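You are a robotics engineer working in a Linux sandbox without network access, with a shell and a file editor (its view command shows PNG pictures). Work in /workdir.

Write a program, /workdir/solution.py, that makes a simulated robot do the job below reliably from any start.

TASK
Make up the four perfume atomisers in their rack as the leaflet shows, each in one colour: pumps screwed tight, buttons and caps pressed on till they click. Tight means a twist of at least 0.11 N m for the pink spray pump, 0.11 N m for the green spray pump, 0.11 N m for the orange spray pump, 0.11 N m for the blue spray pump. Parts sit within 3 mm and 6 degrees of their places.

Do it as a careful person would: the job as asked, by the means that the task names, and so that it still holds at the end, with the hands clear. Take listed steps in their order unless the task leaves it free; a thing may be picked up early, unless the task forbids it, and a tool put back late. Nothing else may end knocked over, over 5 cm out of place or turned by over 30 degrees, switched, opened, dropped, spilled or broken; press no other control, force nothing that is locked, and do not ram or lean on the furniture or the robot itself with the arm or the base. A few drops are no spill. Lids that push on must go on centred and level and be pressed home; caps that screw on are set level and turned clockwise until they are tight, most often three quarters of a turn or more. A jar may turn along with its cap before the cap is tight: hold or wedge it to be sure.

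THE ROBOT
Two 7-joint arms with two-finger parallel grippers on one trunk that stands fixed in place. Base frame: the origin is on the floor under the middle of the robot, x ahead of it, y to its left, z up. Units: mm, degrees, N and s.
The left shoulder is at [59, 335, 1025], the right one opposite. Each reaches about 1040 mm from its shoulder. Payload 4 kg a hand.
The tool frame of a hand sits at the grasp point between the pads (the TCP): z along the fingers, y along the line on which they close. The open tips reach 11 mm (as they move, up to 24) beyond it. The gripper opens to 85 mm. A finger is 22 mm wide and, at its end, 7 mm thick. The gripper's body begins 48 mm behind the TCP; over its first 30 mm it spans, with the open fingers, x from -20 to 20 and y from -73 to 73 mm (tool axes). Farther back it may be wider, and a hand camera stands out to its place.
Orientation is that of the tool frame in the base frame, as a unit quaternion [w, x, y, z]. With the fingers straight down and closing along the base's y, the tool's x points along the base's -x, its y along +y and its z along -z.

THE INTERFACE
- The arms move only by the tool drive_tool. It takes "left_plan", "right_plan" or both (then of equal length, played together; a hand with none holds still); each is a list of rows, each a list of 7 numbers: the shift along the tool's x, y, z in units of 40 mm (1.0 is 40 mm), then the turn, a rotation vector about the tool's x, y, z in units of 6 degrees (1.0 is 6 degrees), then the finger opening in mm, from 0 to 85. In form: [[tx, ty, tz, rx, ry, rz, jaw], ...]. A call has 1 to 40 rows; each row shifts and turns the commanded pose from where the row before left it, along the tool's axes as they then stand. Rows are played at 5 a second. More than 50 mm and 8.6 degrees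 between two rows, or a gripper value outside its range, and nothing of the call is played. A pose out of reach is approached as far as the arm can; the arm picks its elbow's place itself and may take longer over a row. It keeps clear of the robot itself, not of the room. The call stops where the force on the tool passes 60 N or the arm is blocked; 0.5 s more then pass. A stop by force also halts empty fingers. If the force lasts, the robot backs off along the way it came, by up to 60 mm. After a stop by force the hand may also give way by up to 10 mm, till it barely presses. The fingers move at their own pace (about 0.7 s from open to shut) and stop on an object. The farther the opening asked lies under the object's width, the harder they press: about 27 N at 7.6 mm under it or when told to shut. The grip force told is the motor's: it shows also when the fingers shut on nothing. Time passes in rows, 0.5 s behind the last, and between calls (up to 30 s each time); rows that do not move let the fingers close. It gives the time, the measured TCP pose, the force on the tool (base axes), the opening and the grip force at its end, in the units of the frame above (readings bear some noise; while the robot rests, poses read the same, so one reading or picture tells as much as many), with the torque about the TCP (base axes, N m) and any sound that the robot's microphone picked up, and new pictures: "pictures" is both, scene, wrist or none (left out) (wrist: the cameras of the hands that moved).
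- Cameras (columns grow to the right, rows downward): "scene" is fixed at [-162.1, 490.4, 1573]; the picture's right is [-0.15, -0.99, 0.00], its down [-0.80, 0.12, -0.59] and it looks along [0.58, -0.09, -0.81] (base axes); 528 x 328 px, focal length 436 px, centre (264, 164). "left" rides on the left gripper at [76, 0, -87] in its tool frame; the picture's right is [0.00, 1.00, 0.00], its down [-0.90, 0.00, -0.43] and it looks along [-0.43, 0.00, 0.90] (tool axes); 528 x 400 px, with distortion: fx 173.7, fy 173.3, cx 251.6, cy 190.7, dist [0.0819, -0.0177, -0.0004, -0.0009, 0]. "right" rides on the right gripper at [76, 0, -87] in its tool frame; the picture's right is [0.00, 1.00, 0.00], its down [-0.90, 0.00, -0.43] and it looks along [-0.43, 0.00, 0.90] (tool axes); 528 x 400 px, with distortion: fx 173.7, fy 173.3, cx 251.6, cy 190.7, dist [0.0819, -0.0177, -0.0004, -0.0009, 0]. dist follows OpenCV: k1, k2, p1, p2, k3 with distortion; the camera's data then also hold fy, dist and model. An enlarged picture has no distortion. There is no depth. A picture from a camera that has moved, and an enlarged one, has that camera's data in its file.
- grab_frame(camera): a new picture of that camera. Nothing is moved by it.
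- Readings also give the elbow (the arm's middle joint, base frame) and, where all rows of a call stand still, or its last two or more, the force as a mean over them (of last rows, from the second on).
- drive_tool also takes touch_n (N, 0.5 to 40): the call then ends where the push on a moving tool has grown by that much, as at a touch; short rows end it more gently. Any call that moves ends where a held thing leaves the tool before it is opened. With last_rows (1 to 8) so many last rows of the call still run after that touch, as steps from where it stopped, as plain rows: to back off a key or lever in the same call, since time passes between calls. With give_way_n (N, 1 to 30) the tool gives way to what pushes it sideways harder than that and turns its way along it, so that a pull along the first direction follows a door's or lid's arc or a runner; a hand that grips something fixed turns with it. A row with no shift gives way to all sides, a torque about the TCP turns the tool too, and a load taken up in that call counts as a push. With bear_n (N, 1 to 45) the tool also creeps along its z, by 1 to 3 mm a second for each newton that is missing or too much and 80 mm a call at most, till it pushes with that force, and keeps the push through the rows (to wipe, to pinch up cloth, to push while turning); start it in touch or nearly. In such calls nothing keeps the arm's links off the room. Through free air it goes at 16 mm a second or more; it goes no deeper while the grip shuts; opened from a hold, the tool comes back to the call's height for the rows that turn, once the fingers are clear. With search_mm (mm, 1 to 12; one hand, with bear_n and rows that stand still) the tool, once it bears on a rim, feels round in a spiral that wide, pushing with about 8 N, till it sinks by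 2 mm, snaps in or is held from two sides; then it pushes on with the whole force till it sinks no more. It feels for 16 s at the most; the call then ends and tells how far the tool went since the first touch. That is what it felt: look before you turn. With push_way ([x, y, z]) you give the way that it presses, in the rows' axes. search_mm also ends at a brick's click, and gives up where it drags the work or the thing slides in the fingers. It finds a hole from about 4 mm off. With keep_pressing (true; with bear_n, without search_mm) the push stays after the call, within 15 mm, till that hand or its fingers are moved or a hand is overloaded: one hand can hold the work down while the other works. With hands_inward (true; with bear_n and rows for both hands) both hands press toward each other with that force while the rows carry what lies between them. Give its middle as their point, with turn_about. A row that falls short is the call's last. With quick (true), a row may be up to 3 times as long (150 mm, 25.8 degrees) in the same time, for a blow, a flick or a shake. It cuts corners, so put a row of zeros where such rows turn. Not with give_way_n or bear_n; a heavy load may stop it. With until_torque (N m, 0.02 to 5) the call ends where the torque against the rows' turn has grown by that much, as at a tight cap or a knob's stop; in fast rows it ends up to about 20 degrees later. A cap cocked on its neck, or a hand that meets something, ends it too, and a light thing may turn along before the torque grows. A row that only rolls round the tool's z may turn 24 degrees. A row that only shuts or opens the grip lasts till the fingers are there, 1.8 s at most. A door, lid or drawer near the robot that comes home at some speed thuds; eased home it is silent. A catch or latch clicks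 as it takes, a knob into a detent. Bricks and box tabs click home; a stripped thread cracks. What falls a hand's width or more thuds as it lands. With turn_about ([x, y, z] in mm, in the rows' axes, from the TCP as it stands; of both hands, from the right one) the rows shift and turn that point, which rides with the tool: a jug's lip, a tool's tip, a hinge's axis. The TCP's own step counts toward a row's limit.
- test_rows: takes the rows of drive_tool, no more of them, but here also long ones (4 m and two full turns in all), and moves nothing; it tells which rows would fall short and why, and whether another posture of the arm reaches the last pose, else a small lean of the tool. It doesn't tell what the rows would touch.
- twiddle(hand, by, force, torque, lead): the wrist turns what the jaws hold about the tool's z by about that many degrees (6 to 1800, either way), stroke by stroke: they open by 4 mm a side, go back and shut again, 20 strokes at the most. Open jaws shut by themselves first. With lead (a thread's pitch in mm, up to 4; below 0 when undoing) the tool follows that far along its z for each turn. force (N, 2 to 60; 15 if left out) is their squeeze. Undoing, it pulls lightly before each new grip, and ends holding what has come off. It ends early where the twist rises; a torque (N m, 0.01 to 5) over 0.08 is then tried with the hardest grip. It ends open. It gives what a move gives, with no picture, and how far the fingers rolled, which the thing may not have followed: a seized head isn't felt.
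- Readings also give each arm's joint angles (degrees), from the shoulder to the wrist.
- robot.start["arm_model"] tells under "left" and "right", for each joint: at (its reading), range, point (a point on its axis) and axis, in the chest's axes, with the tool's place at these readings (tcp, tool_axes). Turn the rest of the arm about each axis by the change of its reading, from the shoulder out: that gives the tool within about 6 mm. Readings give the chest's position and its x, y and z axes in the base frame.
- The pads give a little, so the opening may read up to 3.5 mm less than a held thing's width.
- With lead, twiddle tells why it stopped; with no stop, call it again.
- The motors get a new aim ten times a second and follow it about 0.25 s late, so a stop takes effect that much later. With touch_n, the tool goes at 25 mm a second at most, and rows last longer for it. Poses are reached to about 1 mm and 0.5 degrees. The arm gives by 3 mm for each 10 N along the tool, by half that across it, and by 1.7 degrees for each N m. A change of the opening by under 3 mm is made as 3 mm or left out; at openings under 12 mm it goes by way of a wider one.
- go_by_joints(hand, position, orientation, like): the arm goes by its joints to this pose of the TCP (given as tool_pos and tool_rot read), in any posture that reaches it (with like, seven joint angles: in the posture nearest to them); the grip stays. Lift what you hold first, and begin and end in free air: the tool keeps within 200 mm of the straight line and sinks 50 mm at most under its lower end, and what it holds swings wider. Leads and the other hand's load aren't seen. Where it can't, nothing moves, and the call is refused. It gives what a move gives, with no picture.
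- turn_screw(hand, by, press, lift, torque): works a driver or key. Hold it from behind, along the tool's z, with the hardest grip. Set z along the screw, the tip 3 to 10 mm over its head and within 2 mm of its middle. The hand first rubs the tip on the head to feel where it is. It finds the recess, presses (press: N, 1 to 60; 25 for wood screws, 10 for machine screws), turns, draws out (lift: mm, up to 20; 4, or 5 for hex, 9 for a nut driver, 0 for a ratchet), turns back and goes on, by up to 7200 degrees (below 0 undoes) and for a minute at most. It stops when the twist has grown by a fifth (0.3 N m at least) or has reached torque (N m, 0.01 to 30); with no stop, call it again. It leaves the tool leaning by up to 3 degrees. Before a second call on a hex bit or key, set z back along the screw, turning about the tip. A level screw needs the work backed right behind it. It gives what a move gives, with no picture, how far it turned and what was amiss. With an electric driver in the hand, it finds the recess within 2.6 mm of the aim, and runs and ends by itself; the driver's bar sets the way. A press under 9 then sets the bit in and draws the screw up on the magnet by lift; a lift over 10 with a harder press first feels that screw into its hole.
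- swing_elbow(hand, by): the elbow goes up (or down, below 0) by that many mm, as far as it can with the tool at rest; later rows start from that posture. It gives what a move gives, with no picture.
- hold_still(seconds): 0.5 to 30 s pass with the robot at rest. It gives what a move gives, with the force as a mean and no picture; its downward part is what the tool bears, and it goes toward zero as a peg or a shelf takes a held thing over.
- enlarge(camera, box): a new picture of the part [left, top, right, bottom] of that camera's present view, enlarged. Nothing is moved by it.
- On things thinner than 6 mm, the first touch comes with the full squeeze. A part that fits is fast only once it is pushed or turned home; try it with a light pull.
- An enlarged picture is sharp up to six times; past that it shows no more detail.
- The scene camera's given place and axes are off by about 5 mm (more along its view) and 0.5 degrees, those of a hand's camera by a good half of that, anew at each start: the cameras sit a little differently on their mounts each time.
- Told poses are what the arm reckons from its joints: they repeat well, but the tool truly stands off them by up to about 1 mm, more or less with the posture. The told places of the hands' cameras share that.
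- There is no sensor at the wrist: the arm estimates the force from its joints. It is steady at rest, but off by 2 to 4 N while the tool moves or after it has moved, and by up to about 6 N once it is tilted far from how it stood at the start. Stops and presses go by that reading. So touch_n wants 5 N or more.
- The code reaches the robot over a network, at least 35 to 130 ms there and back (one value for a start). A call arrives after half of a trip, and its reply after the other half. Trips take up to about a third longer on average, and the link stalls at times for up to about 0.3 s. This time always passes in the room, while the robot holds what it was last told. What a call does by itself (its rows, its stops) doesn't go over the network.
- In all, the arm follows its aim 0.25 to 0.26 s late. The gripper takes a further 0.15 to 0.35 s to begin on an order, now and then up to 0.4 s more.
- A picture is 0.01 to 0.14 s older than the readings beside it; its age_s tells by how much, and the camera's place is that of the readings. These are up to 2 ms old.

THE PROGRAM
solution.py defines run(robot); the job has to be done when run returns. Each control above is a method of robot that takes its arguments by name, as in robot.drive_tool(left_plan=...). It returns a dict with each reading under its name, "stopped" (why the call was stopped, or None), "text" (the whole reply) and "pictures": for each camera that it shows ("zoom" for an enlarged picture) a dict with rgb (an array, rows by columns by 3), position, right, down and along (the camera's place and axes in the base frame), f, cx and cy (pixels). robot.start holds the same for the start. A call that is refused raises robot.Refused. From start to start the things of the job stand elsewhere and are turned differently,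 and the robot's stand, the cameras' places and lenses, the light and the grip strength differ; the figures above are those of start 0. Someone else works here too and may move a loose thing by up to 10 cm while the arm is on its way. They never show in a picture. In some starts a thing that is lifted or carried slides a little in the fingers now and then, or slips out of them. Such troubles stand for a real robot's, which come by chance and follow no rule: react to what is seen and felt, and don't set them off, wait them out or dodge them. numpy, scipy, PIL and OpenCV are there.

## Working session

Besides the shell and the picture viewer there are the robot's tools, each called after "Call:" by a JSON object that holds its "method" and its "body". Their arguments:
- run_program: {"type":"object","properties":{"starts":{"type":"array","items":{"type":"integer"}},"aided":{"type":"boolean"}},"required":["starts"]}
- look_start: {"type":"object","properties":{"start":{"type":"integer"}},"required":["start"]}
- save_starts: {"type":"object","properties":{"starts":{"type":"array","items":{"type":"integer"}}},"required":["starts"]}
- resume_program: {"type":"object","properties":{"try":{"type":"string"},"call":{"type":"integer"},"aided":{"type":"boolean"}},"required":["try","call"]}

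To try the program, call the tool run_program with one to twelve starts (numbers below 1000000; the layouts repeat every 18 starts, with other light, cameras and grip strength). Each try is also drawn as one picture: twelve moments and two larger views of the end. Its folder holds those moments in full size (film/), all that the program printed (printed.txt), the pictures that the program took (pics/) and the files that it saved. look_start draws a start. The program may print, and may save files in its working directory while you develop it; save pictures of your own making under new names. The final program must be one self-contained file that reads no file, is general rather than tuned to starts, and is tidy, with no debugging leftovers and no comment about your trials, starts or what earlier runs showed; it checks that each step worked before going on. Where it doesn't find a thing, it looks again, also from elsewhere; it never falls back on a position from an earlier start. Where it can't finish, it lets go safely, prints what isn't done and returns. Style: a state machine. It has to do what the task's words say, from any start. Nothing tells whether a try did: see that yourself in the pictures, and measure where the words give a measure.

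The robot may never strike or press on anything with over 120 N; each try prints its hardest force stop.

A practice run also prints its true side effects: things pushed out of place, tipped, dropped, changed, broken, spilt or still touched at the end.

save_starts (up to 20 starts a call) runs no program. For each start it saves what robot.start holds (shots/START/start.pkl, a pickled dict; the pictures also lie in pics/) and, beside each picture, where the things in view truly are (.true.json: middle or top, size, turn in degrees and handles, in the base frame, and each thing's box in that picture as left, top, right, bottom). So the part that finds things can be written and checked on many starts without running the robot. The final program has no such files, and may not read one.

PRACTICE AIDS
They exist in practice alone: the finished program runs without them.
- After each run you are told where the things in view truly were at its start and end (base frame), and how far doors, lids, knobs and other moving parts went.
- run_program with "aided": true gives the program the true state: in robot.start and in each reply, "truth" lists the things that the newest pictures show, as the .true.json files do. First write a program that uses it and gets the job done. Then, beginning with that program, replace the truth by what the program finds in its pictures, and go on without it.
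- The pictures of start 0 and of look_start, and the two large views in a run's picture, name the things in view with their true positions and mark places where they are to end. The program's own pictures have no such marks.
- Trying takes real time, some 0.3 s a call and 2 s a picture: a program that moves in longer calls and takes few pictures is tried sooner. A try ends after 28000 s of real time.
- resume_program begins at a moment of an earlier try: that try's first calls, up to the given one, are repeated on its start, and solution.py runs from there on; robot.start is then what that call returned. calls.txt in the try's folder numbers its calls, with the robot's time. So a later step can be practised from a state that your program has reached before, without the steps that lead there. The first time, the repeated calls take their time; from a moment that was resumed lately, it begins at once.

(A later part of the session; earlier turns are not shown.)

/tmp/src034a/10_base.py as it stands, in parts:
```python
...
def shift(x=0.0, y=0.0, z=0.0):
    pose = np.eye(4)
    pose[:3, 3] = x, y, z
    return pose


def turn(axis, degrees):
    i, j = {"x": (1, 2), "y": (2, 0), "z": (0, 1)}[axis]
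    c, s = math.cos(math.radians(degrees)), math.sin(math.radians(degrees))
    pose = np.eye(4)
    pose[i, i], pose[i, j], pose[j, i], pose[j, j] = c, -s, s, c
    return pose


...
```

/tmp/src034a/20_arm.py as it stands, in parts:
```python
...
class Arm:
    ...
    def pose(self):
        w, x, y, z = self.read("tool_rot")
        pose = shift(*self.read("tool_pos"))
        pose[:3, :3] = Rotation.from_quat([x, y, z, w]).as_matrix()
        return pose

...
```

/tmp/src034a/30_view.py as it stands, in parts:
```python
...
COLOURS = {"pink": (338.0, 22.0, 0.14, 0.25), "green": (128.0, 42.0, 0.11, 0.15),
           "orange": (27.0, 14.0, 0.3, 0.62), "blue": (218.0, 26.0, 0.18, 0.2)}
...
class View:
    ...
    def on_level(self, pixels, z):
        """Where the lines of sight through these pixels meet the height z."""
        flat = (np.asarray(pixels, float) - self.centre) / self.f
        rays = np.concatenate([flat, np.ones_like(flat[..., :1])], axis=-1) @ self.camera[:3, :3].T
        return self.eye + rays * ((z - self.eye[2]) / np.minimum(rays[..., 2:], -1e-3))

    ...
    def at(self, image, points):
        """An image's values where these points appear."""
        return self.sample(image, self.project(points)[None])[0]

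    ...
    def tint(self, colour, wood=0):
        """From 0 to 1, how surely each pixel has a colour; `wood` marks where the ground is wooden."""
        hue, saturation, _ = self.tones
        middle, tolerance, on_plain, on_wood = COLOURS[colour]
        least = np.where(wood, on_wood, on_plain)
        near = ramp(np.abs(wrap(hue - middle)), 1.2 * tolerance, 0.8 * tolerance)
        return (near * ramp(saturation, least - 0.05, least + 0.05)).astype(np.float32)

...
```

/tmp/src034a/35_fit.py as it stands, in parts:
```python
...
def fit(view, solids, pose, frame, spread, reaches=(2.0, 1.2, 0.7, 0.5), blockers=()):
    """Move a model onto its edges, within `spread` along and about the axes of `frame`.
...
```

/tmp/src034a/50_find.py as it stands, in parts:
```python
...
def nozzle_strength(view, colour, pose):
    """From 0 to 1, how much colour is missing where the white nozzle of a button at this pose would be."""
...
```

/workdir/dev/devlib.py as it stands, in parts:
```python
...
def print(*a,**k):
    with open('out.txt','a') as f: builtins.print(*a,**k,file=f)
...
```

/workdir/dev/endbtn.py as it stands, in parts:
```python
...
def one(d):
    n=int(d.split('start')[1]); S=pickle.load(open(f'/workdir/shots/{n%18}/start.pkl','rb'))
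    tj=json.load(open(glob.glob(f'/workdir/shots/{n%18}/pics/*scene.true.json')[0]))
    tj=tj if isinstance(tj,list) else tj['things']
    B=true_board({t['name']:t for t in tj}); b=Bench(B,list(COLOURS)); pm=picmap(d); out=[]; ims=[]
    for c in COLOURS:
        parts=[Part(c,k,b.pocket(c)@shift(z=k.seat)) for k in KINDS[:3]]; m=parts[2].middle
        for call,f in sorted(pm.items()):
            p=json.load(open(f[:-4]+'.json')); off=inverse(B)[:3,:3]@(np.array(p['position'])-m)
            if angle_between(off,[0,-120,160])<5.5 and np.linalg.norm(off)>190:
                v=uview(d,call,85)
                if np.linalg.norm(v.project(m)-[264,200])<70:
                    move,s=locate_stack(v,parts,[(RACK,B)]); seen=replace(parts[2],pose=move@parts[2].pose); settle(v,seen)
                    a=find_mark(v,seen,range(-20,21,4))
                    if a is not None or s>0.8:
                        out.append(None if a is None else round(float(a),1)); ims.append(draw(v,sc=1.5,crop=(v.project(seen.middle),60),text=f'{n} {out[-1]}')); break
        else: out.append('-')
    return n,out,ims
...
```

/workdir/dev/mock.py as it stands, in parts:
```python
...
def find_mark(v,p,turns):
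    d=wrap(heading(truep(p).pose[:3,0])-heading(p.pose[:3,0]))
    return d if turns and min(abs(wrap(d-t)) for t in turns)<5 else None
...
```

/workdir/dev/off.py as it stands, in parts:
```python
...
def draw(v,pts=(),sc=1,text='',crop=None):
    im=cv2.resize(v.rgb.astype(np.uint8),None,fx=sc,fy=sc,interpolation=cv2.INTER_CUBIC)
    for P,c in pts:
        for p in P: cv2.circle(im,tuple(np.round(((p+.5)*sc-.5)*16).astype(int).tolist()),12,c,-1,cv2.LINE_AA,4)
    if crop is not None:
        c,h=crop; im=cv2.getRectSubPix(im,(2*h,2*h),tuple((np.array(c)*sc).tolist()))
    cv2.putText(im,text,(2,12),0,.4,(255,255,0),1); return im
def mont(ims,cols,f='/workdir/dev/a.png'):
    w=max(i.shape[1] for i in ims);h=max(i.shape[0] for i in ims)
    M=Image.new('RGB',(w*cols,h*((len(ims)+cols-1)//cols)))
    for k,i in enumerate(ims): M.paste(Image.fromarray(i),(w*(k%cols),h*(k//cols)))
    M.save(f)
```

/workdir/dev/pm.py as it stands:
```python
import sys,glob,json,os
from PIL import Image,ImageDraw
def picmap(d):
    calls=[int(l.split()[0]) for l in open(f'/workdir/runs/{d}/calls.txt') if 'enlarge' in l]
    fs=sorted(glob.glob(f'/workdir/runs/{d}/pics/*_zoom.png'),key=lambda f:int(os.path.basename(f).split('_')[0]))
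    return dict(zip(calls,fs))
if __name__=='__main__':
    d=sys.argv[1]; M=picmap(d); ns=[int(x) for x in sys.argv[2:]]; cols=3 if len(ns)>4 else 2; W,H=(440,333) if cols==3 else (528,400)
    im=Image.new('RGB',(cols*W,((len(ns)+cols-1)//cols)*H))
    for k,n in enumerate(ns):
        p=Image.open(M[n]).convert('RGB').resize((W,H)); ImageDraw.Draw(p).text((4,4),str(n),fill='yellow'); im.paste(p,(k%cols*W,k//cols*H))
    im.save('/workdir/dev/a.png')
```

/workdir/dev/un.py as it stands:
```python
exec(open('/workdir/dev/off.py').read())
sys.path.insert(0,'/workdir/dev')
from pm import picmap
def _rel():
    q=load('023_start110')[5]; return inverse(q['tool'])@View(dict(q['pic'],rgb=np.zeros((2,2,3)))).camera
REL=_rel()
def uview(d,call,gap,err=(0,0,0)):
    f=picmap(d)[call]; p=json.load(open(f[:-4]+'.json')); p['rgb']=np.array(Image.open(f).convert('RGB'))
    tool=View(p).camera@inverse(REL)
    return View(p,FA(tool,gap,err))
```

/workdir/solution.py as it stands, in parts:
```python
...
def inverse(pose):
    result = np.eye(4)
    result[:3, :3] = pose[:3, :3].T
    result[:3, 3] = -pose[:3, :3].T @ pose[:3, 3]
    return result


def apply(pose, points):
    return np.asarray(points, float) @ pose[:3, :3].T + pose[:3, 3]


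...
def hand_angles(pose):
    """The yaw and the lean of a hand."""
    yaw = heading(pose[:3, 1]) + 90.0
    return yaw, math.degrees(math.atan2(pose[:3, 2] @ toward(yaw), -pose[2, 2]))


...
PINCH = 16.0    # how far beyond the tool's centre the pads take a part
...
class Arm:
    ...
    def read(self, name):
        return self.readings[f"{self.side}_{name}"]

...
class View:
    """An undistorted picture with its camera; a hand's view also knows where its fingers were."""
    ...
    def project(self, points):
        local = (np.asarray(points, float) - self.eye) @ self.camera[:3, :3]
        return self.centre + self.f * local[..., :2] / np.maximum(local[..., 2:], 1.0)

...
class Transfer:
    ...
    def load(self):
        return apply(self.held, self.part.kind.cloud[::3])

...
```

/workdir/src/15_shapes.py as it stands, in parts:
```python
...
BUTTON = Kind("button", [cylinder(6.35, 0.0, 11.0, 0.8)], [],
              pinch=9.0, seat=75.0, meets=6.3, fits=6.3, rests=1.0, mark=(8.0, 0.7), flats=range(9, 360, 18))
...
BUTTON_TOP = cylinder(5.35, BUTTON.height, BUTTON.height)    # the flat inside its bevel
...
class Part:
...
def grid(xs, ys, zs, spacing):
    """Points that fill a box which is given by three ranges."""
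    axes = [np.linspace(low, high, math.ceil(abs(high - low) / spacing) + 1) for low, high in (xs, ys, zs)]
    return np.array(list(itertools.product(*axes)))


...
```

Call:
{"method": "run_program", "body": {"starts": [148,149,150,151,152,153,154,155,156,157,158,161]}}

```text
start 148: the program ran to its end; ended at 1456 s after 766 calls; force stops 0; side effects: none; picture: runs/036_start148/film.png
truly, at the start (base frame, mm): pink perfume vial middle [783.0, 23.0, 788.0], turned 16.0 degrees; green perfume vial middle [621.0, 379.0, 788.0], turned 114.0 degrees; orange perfume vial middle [796.0, 296.0, 788.0], turned 158.0 degrees; blue perfume vial middle [582.0, 280.0, 788.0], turned -4.0 degrees; pink spray pump middle [706.0, -183.0, 798.0], turned -90.0 degrees; pink spray button middle [550.0, 143.0, 763.0], turned 103.0 degrees; pink atomiser cap middle [595.0, 21.0, 771.0], turned 117.0 degrees; green spray pump middle [706.0, -293.0, 798.0], turned -90.0 degrees; green spray button middle [615.0, 64.0, 763.0], turned -2.0 degrees; green atomiser cap middle [781.0, -261.0, 771.0], turned -64.0 degrees; orange spray pump middle [706.0, -128.0, 798.0], turned -90.0 degrees; orange spray button middle [594.0, 428.0, 745.0], turned -118.0 degrees; orange atomiser cap middle [540.0, -237.0, 771.0], turned -177.0 degrees; blue spray pump middle [706.0, -238.0, 798.0], turned -90.0 degrees; blue spray button middle [643.0, -9.0, 763.0], turned -137.0 degrees; blue atomiser cap middle [552.0, -62.0, 771.0], turned 71.0 degrees
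truly, at the end (base frame, mm): pink perfume vial middle [725.0, 145.0, 798.0], turned -91.0 degrees; green perfume vial middle [724.0, 81.0, 798.0], turned -91.0 degrees; orange perfume vial middle [725.0, 17.0, 798.0], turned -90.0 degrees; blue perfume vial middle [724.0, -46.0, 798.0], turned -91.0 degrees; pink spray pump middle [725.0, 145.0, 814.0], turned -70.0 degrees; pink spray button middle [725.0, 145.0, 849.0], turned -90.0 degrees; pink atomiser cap middle [725.0, 145.0, 847.0], turned 131.0 degrees; green spray pump middle [724.0, 81.0, 814.0], turned -53.0 degrees; green spray button middle [724.0, 81.0, 849.0], turned -89.0 degrees; green atomiser cap middle [724.0, 81.0, 847.0], turned -33.0 degrees; orange spray pump middle [725.0, 17.0, 814.0], turned -78.0 degrees; orange spray button middle [725.0, 17.0, 849.0], turned -90.0 degrees; orange atomiser cap middle [725.0, 17.0, 847.0], turned -164.0 degrees; blue spray pump middle [724.0, -46.0, 814.0], turned -83.0 degrees; blue atomiser cap middle [724.0, -46.0, 847.0], turned 64.0 degrees
pink button, FACE: it is no longer where it was
All four atomisers are made up.

start 149: the program ran to its end; ended at 1310 s after 745 calls; force stops 0; side effects: none; picture: runs/036_start149/film.png
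truly, at the start (base frame, mm): pink perfume vial middle [774.0, 197.0, 788.0], turned 34.0 degrees; green perfume vial middle [575.0, 80.0, 788.0], turned -119.0 degrees; orange perfume vial middle [731.0, 333.0, 788.0], turned 163.0 degrees; blue perfume vial middle [556.0, 193.0, 788.0], turned -61.0 degrees; pink spray pump middle [706.0, -233.0, 798.0], turned -90.0 degrees; pink spray button middle [603.0, 258.0, 763.0], turned 138.0 degrees; pink atomiser cap middle [799.0, -122.0, 771.0], turned 108.0 degrees; green spray pump middle [706.0, -343.0, 798.0], turned -90.0 degrees; green spray button middle [784.0, 310.0, 763.0], turned 119.0 degrees; green atomiser cap middle [626.0, -141.0, 771.0], turned 29.0 degrees; orange spray pump middle [706.0, -178.0, 798.0], turned -90.0 degrees; orange spray button middle [642.0, 191.0, 763.0], turned 109.0 degrees; orange atomiser cap middle [571.0, -65.0, 771.0], turned -12.0 degrees; blue spray pump middle [706.0, -288.0, 798.0], turned -90.0 degrees; blue spray button middle [716.0, 256.0, 763.0], turned 134.0 degrees; blue atomiser cap middle [631.0, -346.0, 771.0], turned -56.0 degrees
truly, at the end (base frame, mm): pink perfume vial middle [725.0, 96.0, 798.0], turned -91.0 degrees; green perfume vial middle [725.0, 31.0, 798.0], turned -91.0 degrees; orange perfume vial middle [724.0, -32.0, 798.0], turned -90.0 degrees; blue perfume vial middle [724.0, -96.0, 798.0], turned -91.0 degrees; pink spray pump middle [725.0, 96.0, 814.0], turned -72.0 degrees; pink spray button middle [725.0, 96.0, 849.0], turned -89.0 degrees; pink atomiser cap middle [725.0, 96.0, 847.0], turned 127.0 degrees; green spray pump middle [725.0, 31.0, 814.0], turned -56.0 degrees; green spray button middle [725.0, 31.0, 849.0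], turned -90.0 degrees; green atomiser cap middle [725.0, 31.0, 847.0], turned 41.0 degrees; orange spray pump middle [724.0, -32.0, 814.0], turned -80.0 degrees; orange spray button middle [724.0, -32.0, 849.0], turned -90.0 degrees; orange atomiser cap middle [724.0, -32.0, 847.0], turned -17.0 degrees; blue spray pump middle [724.0, -96.0, 814.0], turned -71.0 degrees; blue spray button middle [724.0, -96.0, 849.0], turned -91.0 degrees; blue atomiser cap middle [724.0, -96.0, 847.0], turned -37.0 degrees
All four atomisers are made up.

start 150: the program ran to its end; ended at 1312 s after 732 calls; force stops 0; side effects: none; picture: runs/036_start150/film.png
truly, at the start (base frame, mm): pink perfume vial middle [511.0, -273.0, 788.0], turned -67.0 degrees; green perfume vial middle [637.0, -324.0, 788.0], turned -179.0 degrees; orange perfume vial middle [574.0, -565.0, 788.0], turned -53.0 degrees; blue perfume vial middle [653.0, -158.0, 788.0], turned 98.0 degrees; pink spray pump middle [370.0, -628.0, 798.0], turned -135.0 degrees; pink spray button middle [374.0, -416.0, 763.0], turned -100.0 degrees; pink atomiser cap middle [418.0, -473.0, 771.0], turned -32.0 degrees; green spray pump middle [292.0, -706.0, 798.0], turned -135.0 degrees; green atomiser cap middle [190.0, -618.0, 771.0], turned 65.0 degrees; orange spray pump middle [409.0, -590.0, 798.0], turned -135.0 degrees; orange spray button middle [815.0, -309.0, 763.0], turned 120.0 degrees; orange atomiser cap middle [318.0, -752.0, 771.0], turned 28.0 degrees; blue spray pump middle [331.0, -667.0, 798.0], turned -135.0 degrees; blue spray button middle [607.0, -270.0, 763.0], turned 98.0 degrees; blue atomiser cap middle [475.0, -645.0, 771.0], turned -169.0 degrees; atomiser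 rack middle [542.0, -471.0, 772.0], turned -135.0 degrees
truly, at the end (base frame, mm): pink perfume vial middle [616.0, -410.0, 798.0], turned -137.0 degrees; green perfume vial middle [570.0, -454.0, 798.0], turned -137.0 degrees; orange perfume vial middle [525.0, -500.0, 798.0], turned -135.0 degrees; blue perfume vial middle [479.0, -544.0, 798.0], turned -136.0 degrees; pink spray pump middle [616.0, -410.0, 814.0], turned -100.0 degrees; pink spray button middle [616.0, -410.0, 849.0], turned -135.0 degrees; pink atomiser cap middle [616.0, -410.0, 847.0], turned -26.0 degrees; green spray pump middle [570.0, -454.0, 814.0], turned -87.0 degrees; green atomiser cap middle [570.0, -454.0, 847.0], turned 36.0 degrees; orange spray pump middle [525.0, -500.0, 814.0], turned -127.0 degrees; orange atomiser cap middle [525.0, -500.0, 847.0], turned 68.0 degrees; blue spray pump middle [479.0, -544.0, 814.0], turned -117.0 degrees; blue spray button middle [479.0, -544.0, 849.0], turned -135.0 degrees; blue atomiser cap middle [479.0, -544.0, 847.0], turned -167.0 degrees; atomiser rack middle [542.0, -471.0, 772.0], turned -135.0 degrees; atomiser work board middle [521.0, -450.0, 771.0], turned -135.0 degrees
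orange vial, INSERT: it has slid in the fingers
All four atomisers are made up.

start 151: the program ran to its end; ended at 1395 s after 724 calls; force stops 0; side effects: none; picture: runs/036_start151/film.png
truly, at the start (base frame, mm): pink perfume vial middle [804.0, 139.0, 788.0], turned -21.0 degrees; green perfume vial middle [610.0, 281.0, 788.0], turned -26.0 degrees; orange perfume vial middle [790.0, 202.0, 788.0], turned -55.0 degrees; blue perfume vial middle [704.0, 334.0, 788.0], turned -133.0 degrees; pink spray pump middle [706.0, -133.0, 798.0], turned -90.0 degrees; pink spray button middle [627.0, 332.0, 763.0], turned 144.0 degrees; pink atomiser cap middle [607.0, -106.0, 771.0], turned -22.0 degrees; green spray pump middle [706.0, -243.0, 798.0], turned -90.0 degrees; green spray button middle [568.0, 464.0, 763.0], turned -21.0 degrees; green atomiser cap middle [787.0, -228.0, 771.0], turned -115.0 degrees; orange spray pump middle [706.0, -78.0, 798.0], turned -90.0 degrees; orange spray button middle [780.0, 382.0, 763.0], turned -155.0 degrees; orange atomiser cap middle [623.0, 16.0, 771.0], turned -77.0 degrees; blue spray pump middle [706.0, -188.0, 798.0], turned -90.0 degrees; blue spray button middle [743.0, 270.0, 763.0], turned 163.0 degrees; blue atomiser cap middle [545.0, -95.0, 771.0], turned 81.0 degrees
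truly, at the end (base frame, mm): pink perfume vial middle [725.0, 196.0, 798.0], turned -91.0 degrees; green perfume vial middle [725.0, 132.0, 798.0], turned -91.0 degrees; orange perfume vial middle [724.0, 68.0, 798.0], turned -90.0 degrees; blue perfume vial middle [723.0, 4.0, 798.0], turned -92.0 degrees; pink spray pump middle [725.0, 196.0, 814.0], turned -68.0 degrees; pink spray button middle [725.0, 196.0, 849.0], turned -89.0 degrees; pink atomiser cap middle [725.0, 196.0, 847.0], turned 18.0 degrees; green spray pump middle [725.0, 132.0, 814.0], turned -71.0 degrees; green spray button middle [725.0, 132.0, 849.0], turned -90.0 degrees; green atomiser cap middle [725.0, 132.0, 847.0], turned -96.0 degrees; orange spray pump middle [724.0, 68.0, 814.0], turned -74.0 degrees; orange spray button middle [724.0, 68.0, 849.0], turned -90.0 degrees; orange atomiser cap middle [724.0, 68.0, 847.0], turned -68.0 degrees; blue spray pump middle [723.0, 4.0, 814.0], turned -79.0 degrees; blue spray button middle [723.0, 4.0, 849.0], turned -90.0 degrees; blue atomiser cap middle [723.0, 4.0, 847.0], turned 100.0 degrees
All four atomisers are made up.

start 152: the program ran to its end; ended at 1458 s after 792 calls; force stops 0; side effects: none; picture: runs/036_start152/film.png
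truly, at the start (base frame, mm): pink perfume vial middle [685.0, 265.0, 788.0], turned -145.0 degrees; green perfume vial middle [589.0, 245.0, 788.0], turned 62.0 degrees; orange perfume vial middle [795.0, 94.0, 788.0], turned 71.0 degrees; blue perfume vial middle [749.0, 277.0, 788.0], turned 8.0 degrees; pink spray pump middle [706.0, -283.0, 798.0], turned -90.0 degrees; pink spray button middle [675.0, 172.0, 763.0], turned 37.0 degrees; pink atomiser cap middle [562.0, -178.0, 771.0], turned 120.0 degrees; green spray pump middle [706.0, -393.0, 798.0], turned -90.0 degrees; green spray button middle [542.0, -100.0, 763.0], turned -6.0 degrees; green atomiser cap middle [759.0, -471.0, 753.0], turned -144.0 degrees; orange spray pump middle [706.0, -228.0, 798.0], turned -90.0 degrees; orange spray button middle [686.0, 359.0, 746.0], turned 98.0 degrees; orange atomiser cap middle [644.0, -175.0, 771.0], turned -83.0 degrees; blue spray pump middle [706.0, -338.0, 798.0], turned -90.0 degrees; blue spray button middle [804.0, 314.0, 763.0], turned 173.0 degrees; blue atomiser cap middle [638.0, -90.0, 771.0], turned 2.0 degrees
truly, at the end (base frame, mm): pink perfume vial middle [725.0, 45.0, 798.0], turned -90.0 degrees; green perfume vial middle [725.0, -18.0, 798.0], turned -91.0 degrees; orange perfume vial middle [724.0, -82.0, 798.0], turned -91.0 degrees; blue perfume vial middle [724.0, -146.0, 798.0], turned -90.0 degrees; pink spray pump middle [725.0, 45.0, 814.0], turned -60.0 degrees; pink spray button middle [725.0, 45.0, 849.0], turned -90.0 degrees; pink atomiser cap middle [725.0, 45.0, 847.0], turned 135.0 degrees; green spray pump middle [725.0, -18.0, 814.0], turned -65.0 degrees; green spray button middle [725.0, -18.0, 849.0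], turned -91.0 degrees; green atomiser cap middle [725.0, -18.0, 847.0], turned -178.0 degrees; orange spray pump middle [724.0, -82.0, 814.0], turned -85.0 degrees; orange spray button middle [724.0, -82.0, 849.0], turned -91.0 degrees; orange atomiser cap middle [724.0, -82.0, 847.0], turned -78.0 degrees; blue spray pump middle [724.0, -146.0, 814.0], turned -74.0 degrees; blue spray button middle [724.0, -146.0, 849.0], turned -90.0 degrees; blue atomiser cap middle [724.0, -146.0, 847.0], turned 3.0 degrees
All four atomisers are made up.

start 153: the program ran to its end; ended at 1389 s after 757 calls; force stops 0; side effects: none; picture: runs/036_start153/film.png
truly, at the start (base frame, mm): pink perfume vial middle [408.0, 429.0, 788.0], turned -27.0 degrees; green perfume vial middle [359.0, 539.0, 788.0], turned -155.0 degrees; orange perfume vial middle [353.0, 719.0, 788.0], turned 26.0 degrees; blue perfume vial middle [297.0, 632.0, 788.0], turned -152.0 degrees; pink spray pump middle [699.0, 299.0, 798.0], turned -45.0 degrees; pink spray button middle [395.0, 570.0, 763.0], turned -132.0 degrees; pink atomiser cap middle [752.0, 366.0, 771.0], turned -2.0 degrees; green spray pump middle [777.0, 221.0, 798.0], turned -45.0 degrees; green spray button middle [414.0, 478.0, 763.0], turned -145.0 degrees; green atomiser cap middle [821.0, 252.0, 771.0], turned -163.0 degrees; orange spray pump middle [661.0, 338.0, 798.0], turned -45.0 degrees; orange spray button middle [327.0, 782.0, 746.0], turned 48.0 degrees; orange atomiser cap middle [767.0, 298.0, 771.0], turned -155.0 degrees; blue spray pump middle [738.0, 260.0, 798.0], turned -45.0 degrees; blue spray button middle [397.0, 651.0, 763.0], turned -51.0 degrees; blue atomiser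 cap middle [485.0, 331.0, 771.0], turned 103.0 degrees
truly, at the end (base frame, mm): pink perfume vial middle [481.0, 545.0, 798.0], turned -45.0 degrees; green perfume vial middle [526.0, 499.0, 798.0], turned -47.0 degrees; orange perfume vial middle [571.0, 453.0, 798.0], turned -47.0 degrees; blue perfume vial middle [616.0, 408.0, 798.0], turned -45.0 degrees; pink spray button middle [481.0, 545.0, 849.0], turned -45.0 degrees; pink atomiser cap middle [481.0, 545.0, 847.0], turned 25.0 degrees; green spray button middle [526.0, 499.0, 849.0], turned -45.0 degrees; green atomiser cap middle [526.0, 499.0, 847.0], turned -172.0 degrees; orange spray pump middle [571.0, 453.0, 814.0], turned -33.0 degrees; orange spray button middle [571.0, 453.0, 849.0], turned -45.0 degrees; orange atomiser cap middle [571.0, 453.0, 847.0], turned 174.0 degrees; blue spray pump middle [616.0, 408.0, 814.0], turned -31.0 degrees; blue spray button middle [616.0, 408.0, 849.0], turned -46.0 degrees; blue atomiser cap middle [616.0, 408.0, 847.0], turned 127.0 degrees; atomiser rack middle [542.0, 470.0, 772.0], turned -45.0 degrees; atomiser work board middle [521.0, 450.0, 771.0], turned -45.0 degrees
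pink button, INSERT: its nozzle doesn't show where it should
pink button, INSERT: its nozzle doesn't show where it should
All four atomisers are made up.

start 154: the program ran to its end; ended at 1250 s after 681 calls; force stops 0; side effects: none; picture: runs/036_start154/film.png
truly, at the start (base frame, mm): pink perfume vial middle [592.0, -224.0, 788.0], turned 32.0 degrees; green perfume vial middle [453.0, -363.0, 788.0], turned 66.0 degrees; orange perfume vial middle [376.0, -450.0, 788.0], turned -31.0 degrees; blue perfume vial middle [537.0, -364.0, 788.0], turned -146.0 degrees; pink spray pump middle [335.0, -664.0, 798.0], turned -135.0 degrees; pink spray button middle [390.0, -381.0, 763.0], turned -40.0 degrees; pink atomiser cap middle [567.0, -551.0, 771.0], turned -119.0 degrees; green spray pump middle [257.0, -742.0, 798.0], turned -135.0 degrees; green spray button middle [527.0, -587.0, 763.0], turned 72.0 degrees; green atomiser cap middle [351.0, -732.0, 771.0], turned -128.0 degrees; orange spray pump middle [374.0, -625.0, 798.0], turned -135.0 degrees; orange spray button middle [464.0, -448.0, 763.0], turned 29.0 degrees; orange atomiser cap middle [327.0, -515.0, 771.0], turned -107.0 degrees; blue spray pump middle [296.0, -703.0, 798.0], turned -135.0 degrees; blue spray button middle [470.0, -411.0, 763.0], turned -69.0 degrees; blue atomiser cap middle [190.0, -670.0, 771.0], turned -90.0 degrees
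truly, at the end (base frame, mm): pink perfume vial middle [581.0, -445.0, 798.0], turned -135.0 degrees; green perfume vial middle [535.0, -489.0, 798.0], turned -136.0 degrees; orange perfume vial middle [489.0, -534.0, 798.0], turned -137.0 degrees; blue perfume vial middle [444.0, -579.0, 798.0], turned -137.0 degrees; pink spray pump middle [581.0, -445.0, 814.0], turned -103.0 degrees; pink spray button middle [581.0, -445.0, 849.0], turned -135.0 degrees; pink atomiser cap middle [581.0, -445.0, 847.0], turned -102.0 degrees; green spray pump middle [535.0, -489.0, 814.0], turned -94.0 degrees; green spray button middle [535.0, -489.0, 849.0], turned -135.0 degrees; green atomiser cap middle [535.0, -489.0, 847.0], turned -87.0 degrees; orange spray pump middle [489.0, -534.0, 814.0], turned -117.0 degrees; orange spray button middle [489.0, -534.0, 849.0], turned -135.0 degrees; orange atomiser cap middle [489.0, -534.0, 847.0], turned -25.0 degrees; blue spray pump middle [444.0, -579.0, 814.0], turned -110.0 degrees; blue atomiser cap middle [444.0, -579.0, 847.0], turned -46.0 degrees; atomiser rack middle [506.0, -506.0, 772.0], turned -135.0 degrees
All four atomisers are made up.

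start 155: the program ran to its end; ended at 1396 s after 787 calls; force stops 0; side effects: none; picture: runs/036_start155/film.png
truly, at the start (base frame, mm): pink perfume vial middle [577.0, 77.0, 788.0], turned -169.0 degrees; green perfume vial middle [749.0, 168.0, 788.0], turned -179.0 degrees; orange perfume vial middle [642.0, 383.0, 754.0], turned 68.0 degrees; blue perfume vial middle [582.0, 133.0, 788.0], turned -74.0 degrees; pink spray pump middle [706.0, -283.0, 798.0], turned -90.0 degrees; pink atomiser cap middle [617.0, -14.0, 771.0], turned 108.0 degrees; green spray pump middle [706.0, -393.0, 798.0], turned -90.0 degrees; green spray button middle [785.0, -117.0, 763.0], turned 30.0 degrees; green atomiser cap middle [624.0, -75.0, 771.0], turned 165.0 degrees; orange spray pump middle [706.0, -228.0, 798.0], turned -90.0 degrees; orange spray button middle [602.0, 194.0, 763.0], turned 150.0 degrees; orange atomiser cap middle [588.0, -403.0, 771.0], turned 93.0 degrees; blue spray pump middle [706.0, -338.0, 798.0], turned -90.0 degrees; blue spray button middle [760.0, 240.0, 763.0], turned -73.0 degrees; blue atomiser cap middle [562.0, -155.0, 771.0], turned 42.0 degrees; atomiser rack middle [716.0, -50.0, 772.0], turned -90.0 degrees
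truly, at the end (base frame, mm): pink perfume vial middle [724.0, 47.0, 798.0], turned -91.0 degrees; green perfume vial middle [725.0, -17.0, 798.0], turned -90.0 degrees; orange perfume vial middle [724.0, -82.0, 798.0], turned -90.0 degrees; blue perfume vial middle [724.0, -145.0, 798.0], turned -92.0 degrees; pink spray pump middle [724.0, 47.0, 814.0], turned -62.0 degrees; pink atomiser cap middle [724.0, 47.0, 847.0], turned 105.0 degrees; green spray pump middle [725.0, -17.0, 814.0], turned -65.0 degrees; green spray button middle [725.0, -17.0, 849.0], turned -91.0 degrees; green atomiser cap middle [725.0, -17.0, 847.0], turned 167.0 degrees; orange spray pump middle [724.0, -82.0, 814.0], turned -85.0 degrees; orange spray button middle [724.0, -82.0, 849.0], turned -91.0 degrees; orange atomiser cap middle [724.0, -82.0, 847.0], turned 128.0 degrees; blue spray pump middle [724.0, -145.0, 814.0], turned -76.0 degrees; blue spray button middle [724.0, -145.0, 849.0], turned -88.0 degrees; blue atomiser cap middle [724.0, -145.0, 847.0], turned 45.0 degrees; purple pyjama shorts middle [840.0, 536.0, 773.0], its own corners (two of the hem, then the upper outer ends) [[794.0, 546.0, 741.0], [803.0, 417.0, 741.0], [907.0, 418.0, 746.0], [933.0, 566.0, 742.0]], the middle of its top edge [860.0, 460.0, 741.0], 18% lying open
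blue cap, INSERT: the right arm was stopped: stopped in row 4 (right hand): the held thing left the tool; the commanded pose is now the measured one
All four atomisers are made up.

start 156: the program ran to its end; ended at 1302 s after 724 calls; force stops 0; side effects: none; picture: runs/036_start156/film.png
truly, at the start (base frame, mm): pink perfume vial middle [556.0, 328.0, 754.0], turned -68.0 degrees; green perfume vial middle [736.0, 237.0, 788.0], turned 130.0 degrees; orange perfume vial middle [561.0, 38.0, 788.0], turned -159.0 degrees; blue perfume vial middle [587.0, -27.0, 788.0], turned 6.0 degrees; pink spray pump middle [706.0, -333.0, 798.0], turned -90.0 degrees; pink spray button middle [552.0, 126.0, 763.0], turned -54.0 degrees; pink atomiser cap middle [646.0, -65.0, 771.0], turned -34.0 degrees; green spray pump middle [706.0, -443.0, 798.0], turned -90.0 degrees; green spray button middle [543.0, -175.0, 763.0], turned -132.0 degrees; green atomiser cap middle [634.0, -177.0, 771.0], turned -122.0 degrees; orange spray pump middle [706.0, -278.0, 798.0], turned -90.0 degrees; orange spray button middle [558.0, 183.0, 763.0], turned -84.0 degrees; orange atomiser cap middle [799.0, -369.0, 771.0], turned -127.0 degrees; blue spray pump middle [706.0, -388.0, 798.0], turned -90.0 degrees; blue spray button middle [705.0, 88.0, 763.0], turned -76.0 degrees; blue atomiser cap middle [562.0, -102.0, 771.0], turned 69.0 degrees
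truly, at the end (base frame, mm): pink perfume vial middle [725.0, -3.0, 798.0], turned -91.0 degrees; green perfume vial middle [725.0, -67.0, 798.0], turned -91.0 degrees; orange perfume vial middle [725.0, -132.0, 798.0], turned -90.0 degrees; blue perfume vial middle [724.0, -195.0, 798.0], turned -91.0 degrees; pink spray pump middle [725.0, -3.0, 814.0], turned -65.0 degrees; pink spray button middle [725.0, -3.0, 849.0], turned -93.0 degrees; pink atomiser cap middle [725.0, -3.0, 847.0], turned -8.0 degrees; green spray pump middle [725.0, -67.0, 814.0], turned -55.0 degrees; green spray button middle [725.0, -67.0, 849.0], turned -90.0 degrees; green atomiser cap middle [725.0, -67.0, 847.0], turned -116.0 degrees; orange spray pump middle [725.0, -132.0, 814.0], turned -74.0 degrees; orange spray button middle [725.0, -132.0, 849.0], turned -89.0 degrees; orange atomiser cap middle [725.0, -132.0, 847.0], turned -110.0 degrees; blue spray pump middle [724.0, -195.0, 814.0], turned -79.0 degrees; blue spray button middle [724.0, -195.0, 849.0], turned -92.0 degrees; blue atomiser cap middle [724.0, -195.0, 847.0], turned 50.0 degrees
All four atomisers are made up.

start 157: the program ran to its end; ended at 1541 s after 781 calls; force stops 0; side effects: none; picture: runs/036_start157/film.png
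truly, at the start (base frame, mm): pink perfume vial middle [660.0, 345.0, 788.0], turned 86.0 degrees; green perfume vial middle [591.0, 395.0, 788.0], turned 130.0 degrees; orange perfume vial middle [645.0, 95.0, 788.0], turned 140.0 degrees; blue perfume vial middle [581.0, 141.0, 788.0], turned 98.0 degrees; pink spray pump middle [706.0, -133.0, 798.0], turned -90.0 degrees; pink spray button middle [654.0, -12.0, 763.0], turned 55.0 degrees; pink atomiser cap middle [754.0, -279.0, 753.0], turned 142.0 degrees; green spray pump middle [706.0, -243.0, 798.0], turned -90.0 degrees; green spray button middle [791.0, 346.0, 763.0], turned 10.0 degrees; green atomiser cap middle [588.0, 203.0, 771.0], turned -153.0 degrees; orange spray pump middle [706.0, -78.0, 798.0], turned -90.0 degrees; orange spray button middle [756.0, 378.0, 763.0], turned 13.0 degrees; orange atomiser cap middle [568.0, 2.0, 771.0], turned -133.0 degrees; blue spray pump middle [706.0, -188.0, 798.0], turned -90.0 degrees; blue spray button middle [631.0, 477.0, 745.0], turned 16.0 degrees; blue atomiser cap middle [570.0, -234.0, 771.0], turned 135.0 degrees
truly, at the end (base frame, mm): pink perfume vial middle [725.0, 197.0, 798.0], turned -91.0 degrees; green perfume vial middle [725.0, 133.0, 798.0], turned -91.0 degrees; orange perfume vial middle [724.0, 68.0, 798.0], turned -91.0 degrees; blue perfume vial middle [723.0, 4.0, 798.0], turned -91.0 degrees; pink spray pump middle [725.0, 197.0, 814.0], turned -53.0 degrees; pink spray button middle [725.0, 197.0, 849.0], turned -90.0 degrees; pink atomiser cap middle [725.0, 197.0, 847.0], turned 90.0 degrees; green spray pump middle [725.0, 133.0, 814.0], turned -71.0 degrees; green spray button middle [725.0, 133.0, 849.0], turned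 -92.0 degrees; green atomiser cap middle [725.0, 133.0, 847.0], turned -155.0 degrees; orange spray pump middle [724.0, 68.0, 814.0], turned -74.0 degrees; orange atomiser cap middle [724.0, 68.0, 847.0], turned -124.0 degrees; blue spray pump middle [723.0, 4.0, 814.0], turned -79.0 degrees; blue spray button middle [723.0, 4.0, 849.0], turned -89.0 degrees; blue atomiser cap middle [723.0, 4.0, 847.0], turned 142.0 degrees
blue cap, INSERT: the right arm was stopped: stopped in row 5 (right hand): the held thing left the tool; the commanded pose is now the measured one
All four atomisers are made up.

start 158: the program ran to its end; ended at 1389 s after 777 calls; force stops 0; side effects: none; picture: runs/036_start158/film.png
truly, at the start (base frame, mm): pink perfume vial middle [789.0, 109.0, 788.0], turned 22.0 degrees; green perfume vial middle [743.0, 254.0, 788.0], turned 9.0 degrees; orange perfume vial middle [724.0, 133.0, 788.0], turned -140.0 degrees; blue perfume vial middle [737.0, 201.0, 788.0], turned -149.0 degrees; pink spray pump middle [706.0, -333.0, 798.0], turned -90.0 degrees; pink spray button middle [651.0, -123.0, 763.0], turned -16.0 degrees; pink atomiser cap middle [622.0, -60.0, 771.0], turned -178.0 degrees; green spray pump middle [706.0, -443.0, 798.0], turned -90.0 degrees; green atomiser cap middle [634.0, -371.0, 771.0], turned 116.0 degrees; orange spray pump middle [706.0, -278.0, 798.0], turned -90.0 degrees; orange spray button middle [583.0, 5.0, 763.0], turned -29.0 degrees; orange atomiser cap middle [796.0, -342.0, 771.0], turned -72.0 degrees; blue spray pump middle [706.0, -388.0, 798.0], turned -90.0 degrees; blue spray button middle [580.0, 79.0, 763.0], turned 130.0 degrees; blue atomiser cap middle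 [573.0, -264.0, 771.0], turned 14.0 degrees; atomiser rack middle [716.0, -100.0, 772.0], turned -90.0 degrees
truly, at the end (base frame, mm): pink perfume vial middle [726.0, -4.0, 798.0], turned -91.0 degrees; green perfume vial middle [725.0, -68.0, 798.0], turned -92.0 degrees; orange perfume vial middle [724.0, -132.0, 798.0], turned -91.0 degrees; blue perfume vial middle [724.0, -196.0, 798.0], turned -91.0 degrees; pink spray pump middle [726.0, -4.0, 814.0], turned -65.0 degrees; pink atomiser cap middle [726.0, -4.0, 847.0], turned 177.0 degrees; green spray pump middle [725.0, -68.0, 814.0], turned -54.0 degrees; green atomiser cap middle [725.0, -68.0, 847.0], turned 137.0 degrees; orange spray pump middle [724.0, -132.0, 814.0], turned -74.0 degrees; orange spray button middle [724.0, -132.0, 849.0], turned -90.0 degrees; orange atomiser cap middle [724.0, -132.0, 847.0], turned -55.0 degrees; blue spray pump middle [724.0, -196.0, 814.0], turned -79.0 degrees; blue spray button middle [724.0, -196.0, 849.0], turned -90.0 degrees; blue atomiser cap middle [724.0, -196.0, 847.0], turned 25.0 degrees; purple pyjama shorts middle [840.0, 486.0, 773.0], its own corners (two of the hem, then the upper outer ends) [[794.0, 496.0, 741.0], [803.0, 367.0, 741.0], [907.0, 368.0, 746.0], [933.0, 516.0, 742.0]], the middle of its top edge [860.0, 410.0, 741.0], 18% lying open
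orange button, PICK: it is no longer where it was
All four atomisers are made up.

start 161: the program ran to its end; ended at 1338 s after 738 calls; force stops 0; side effects: none; picture: runs/036_start161/film.png
truly, at the start (base frame, mm): pink perfume vial middle [565.0, -292.0, 788.0], turned -62.0 degrees; green perfume vial middle [750.0, -285.0, 788.0], turned 15.0 degrees; orange perfume vial middle [485.0, -297.0, 788.0], turned -177.0 degrees; blue perfume vial middle [775.0, -35.0, 754.0], turned -41.0 degrees; pink spray pump middle [405.0, -593.0, 798.0], turned -135.0 degrees; pink spray button middle [719.0, -217.0, 763.0], turned 26.0 degrees; pink atomiser cap middle [383.0, -517.0, 771.0], turned -158.0 degrees; green spray pump middle [328.0, -671.0, 798.0], turned -135.0 degrees; green spray button middle [627.0, -507.0, 763.0], turned -7.0 degrees; green atomiser cap middle [527.0, -347.0, 771.0], turned 20.0 degrees; orange spray pump middle [444.0, -554.0, 798.0], turned -135.0 degrees; orange spray button middle [832.0, -244.0, 763.0], turned 33.0 degrees; orange atomiser cap middle [243.0, -577.0, 771.0], turned -160.0 degrees; blue spray pump middle [367.0, -632.0, 798.0], turned -135.0 degrees; blue spray button middle [662.0, -191.0, 763.0], turned 168.0 degrees; blue atomiser cap middle [388.0, -675.0, 771.0], turned -65.0 degrees
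truly, at the end (base frame, mm): pink perfume vial middle [652.0, -373.0, 798.0], turned -137.0 degrees; green perfume vial middle [606.0, -418.0, 798.0], turned -136.0 degrees; orange perfume vial middle [561.0, -463.0, 798.0], turned -136.0 degrees; blue perfume vial middle [515.0, -508.0, 798.0], turned -136.0 degrees; pink spray pump middle [652.0, -373.0, 814.0], turned -111.0 degrees; pink spray button middle [652.0, -373.0, 849.0], turned -135.0 degrees; pink atomiser cap middle [652.0, -373.0, 847.0], turned -132.0 degrees; green spray pump middle [606.0, -418.0, 814.0], turned -100.0 degrees; green spray button middle [606.0, -418.0, 849.0], turned -134.0 degrees; green atomiser cap middle [606.0, -418.0, 847.0], turned 13.0 degrees; orange spray pump middle [561.0, -463.0, 814.0], turned -121.0 degrees; orange spray button middle [561.0, -463.0, 849.0], turned -135.0 degrees; orange atomiser cap middle [561.0, -463.0, 847.0], turned -24.0 degrees; blue spray pump middle [515.0, -508.0, 814.0], turned -112.0 degrees; blue spray button middle [515.0, -508.0, 849.0], turned -135.0 degrees; blue atomiser cap middle [515.0, -508.0, 847.0], turned -42.0 degrees
green button, PICK: it is no longer where it was
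All four atomisers are made up.
```

```bash
cd /workdir; cp -r src /tmp/src036; cmp solution.py runs/036_start148/solution.py && echo same; python3 dev/endbtn.py 036; cp dev/a.png dev/b.png; cat > dev/t25.py <<'E'
exec(open('/workdir/dev/un.py').read())
# in-hand nozzle pictures: the second picture at max zoom with the tool near a button's place
d=sys.argv[1]; M=picmap(d); ims=[]
for c,f in M.items():
    p=json.load(open(f[:-4]+'.json')); p['rgb']=np.zeros((400,528,3)); w=View(p); T=w.camera@inverse(REL)
    if p['f']>1000 and abs(apply(T,[0,0,PINCH])[2]-(758+10+75+12.3+9))<7 and np.linalg.norm(w.project(apply(T,[0,0,PINCH]))-[264,200])<110:
        v=uview(d,c,12.7); ims.append(draw(v,sc=2,crop=(np.array([264,200]),160),text=f"{c} lean{hand_angles(T)[1]:.0f}"))
mont(ims,4)
E
python3 dev/t25.py 036_start153
```

```text
same
148 [-0.9, 1.4, -0.1, 1.2]
149 [0.0, 0.9, '-', -2.0]
150 [0.2, -0.7, -0.6, -0.1]
151 [-1.7, 0.2, -1.0, 0.6]
152 [-0.7, '-', '-', '-']
153 [-0.5, 0.0, -0.1, -0.3]
154 [-0.3, -0.8, -0.7, -1.5]
155 [1.1, -0.7, -1.6, 0.9]
156 [-3.0, 0.8, 0.7, -1.0]
157 [1.0, -0.9, -0.2, 1.5]
158 [-0.8, '-', '-', '-']
161 [-1.0, -0.3, -1.4, -0.4]
```

View /workdir/dev/a.png

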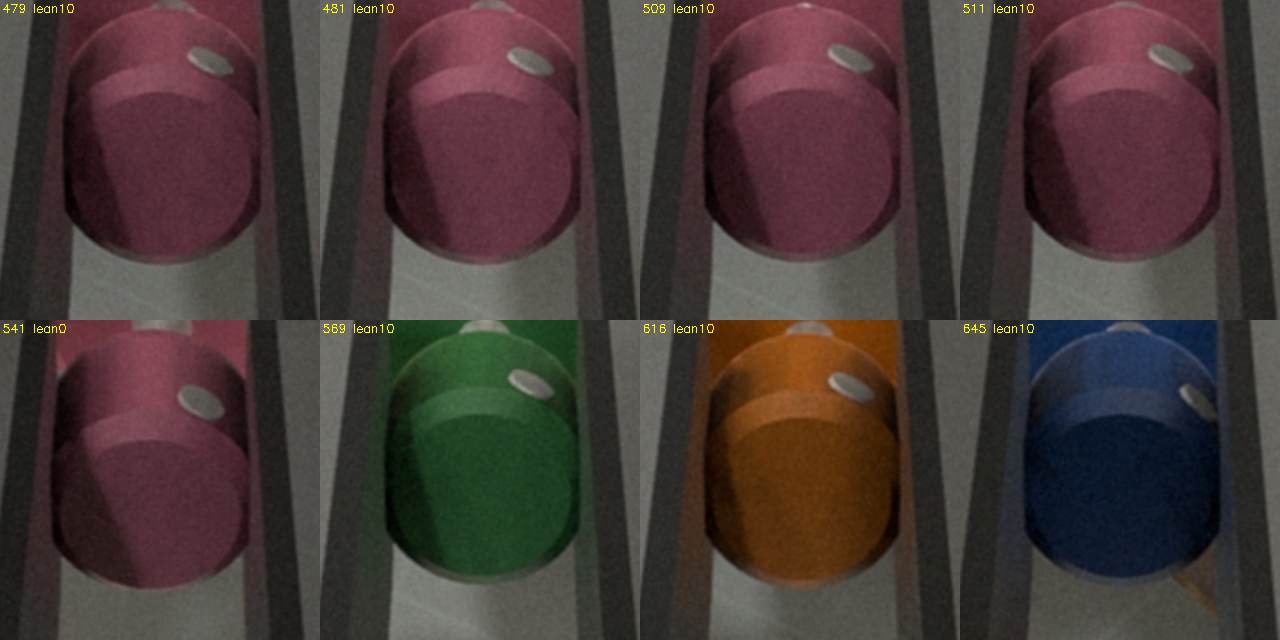

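View /workdir/dev/b.png

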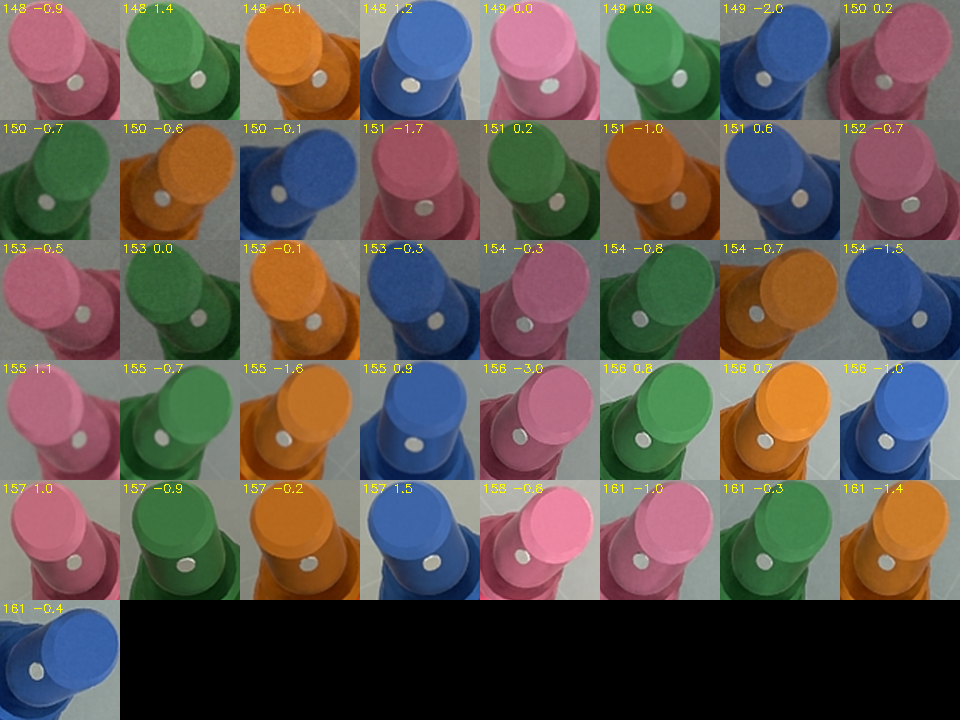

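```bash
cd /workdir; cat > dev/t26.py <<'E'
exec(open('/workdir/dev/un.py').read())
from multiprocessing import Pool
def one(d):
    M=picmap(d); out=[]; prev=-9
    for c,f in M.items():
        p=json.load(open(f[:-4]+'.json')); p['rgb']=np.zeros((400,528,3)); w=View(p); T=w.camera@inverse(REL)
        if p['f']>1000 and abs(apply(T,[0,0,PINCH])[2]-(758+10+75+12.3+9))<8 and np.linalg.norm(w.project(apply(T,[0,0,PINCH]))-[264,200])<110:
            v=uview(d,c,12.7); mid=v.on_level([263.5,199.5],758+10+75+12.3+5.5)
            yaw=hand_angles(T)[0]; P=shift(*mid)@turn('z',yaw+90)@shift(z=-5.5)
            col=max(COLOURS,key=lambda k:v.at(v.tint(k),apply(P,BUTTON.cloud*[.5,.5,1])).mean())
            best=max((fit(v,[BUTTON_TOP],shift(*o)@P,shift(*mid),[1,1,0,0,0,0],(1.,.7,.5,.4)) for o in grid((-.7,.7),(-.7,.7),(0,0),.7)),key=lambda r:r[1])
            b=Part(col,BUTTON,best[0]); turns=range(-64,65,4)
            S=[nozzle_strength(v,col,b.pose@turn('z',a)) for a in turns]
            a=find_mark(v,b,turns)
            out.append((c,col[0],round(hand_angles(T)[1]),round(best[1],2),round(max(S),2),None if a is None else round(a,1)))
    return d[-3:],out
with Pool(2) as P:
    for n,o in P.map(one,[os.path.basename(d) for d in sorted(glob.glob('/workdir/runs/'+sys.argv[1]+'_*'))]): print(n,' '.join(f'{x[1]}{x[2]}:{x[3]}/{x[4]}/{x[5]}' for x in o))
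E
python3 dev/t26.py 036; sed -i 's/<5.5 and np.linalg.norm(off)>190/<12 and np.linalg.norm(off)>180/' dev/endbtn.py; python3 dev/endbtn.py 036 | grep -E "149|152|158"
```

```text
148 p-10:0.48/0.87/42.1 g-20:0.52/1.0/None o-30:0.57/0.1/None b-30:0.36/0.92/None
149 p-20:0.32/0.76/None g-30:0.49/1.0/None o-30:1.0/0.94/25.9 o-30:1.0/0.91/25.5 b-20:0.59/1.0/25.4
150 p10:0.56/0.22/None g10:0.73/0.79/None o10:0.67/0.78/-4.5 o10:0.71/0.25/None b10:0.68/0.41/None
151 p-10:0.93/0.77/45.0 g-20:1.0/1.0/-46.6 o-20:1.0/0.88/10.1 b-30:1.0/1.0/-27.2
152 p-30:0.93/0.89/42.2 p-29:0.81/0.88/41.5 g-30:0.67/0.95/None o-20:0.56/0.6/None b-20:0.57/0.67/56.5
153 p10:0.65/0.89/-24.1 p10:0.62/0.79/-28.5 p10:0.63/0.77/-28.2 p10:0.64/0.74/-28.3 p0:0.83/0.95/-27.5 g10:0.68/0.89/-30.1 o10:0.78/0.87/-26.9 b10:0.79/1.0/-45.7
154 p10:0.52/0.7/None g10:0.56/0.41/None o10:0.65/0.29/None b10:0.67/0.83/-59.3
155 p-30:1.0/1.0/-27.4 g-30:0.41/0.19/None o-20:0.39/0.14/None b-30:1.0/1.0/44.5
156 p-30:0.19/0.42/None g-20:0.46/0.26/None o-30:0.21/0.05/None b-30:0.21/0.75/None
157 p-10:0.29/0.93/None g-20:0.73/1.0/None o-30:0.34/0.49/None b-20:0.31/1.0/None
158 p-30:0.59/0.71/18.3 g-20:0.67/0.93/22.9 o-20:0.53/0.22/None b-10:0.62/0.91/None
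161 p10:0.94/0.94/7.5 g10:0.97/0.96/-10.0 o20:0.94/0.78/-44.8 b10:0.62/0.86/37.6
149 [0.0, 0.9, '-', -2.0]
152 [-0.7, '-', '-', '-']
158 [-0.8, '-', '-', '-']
```

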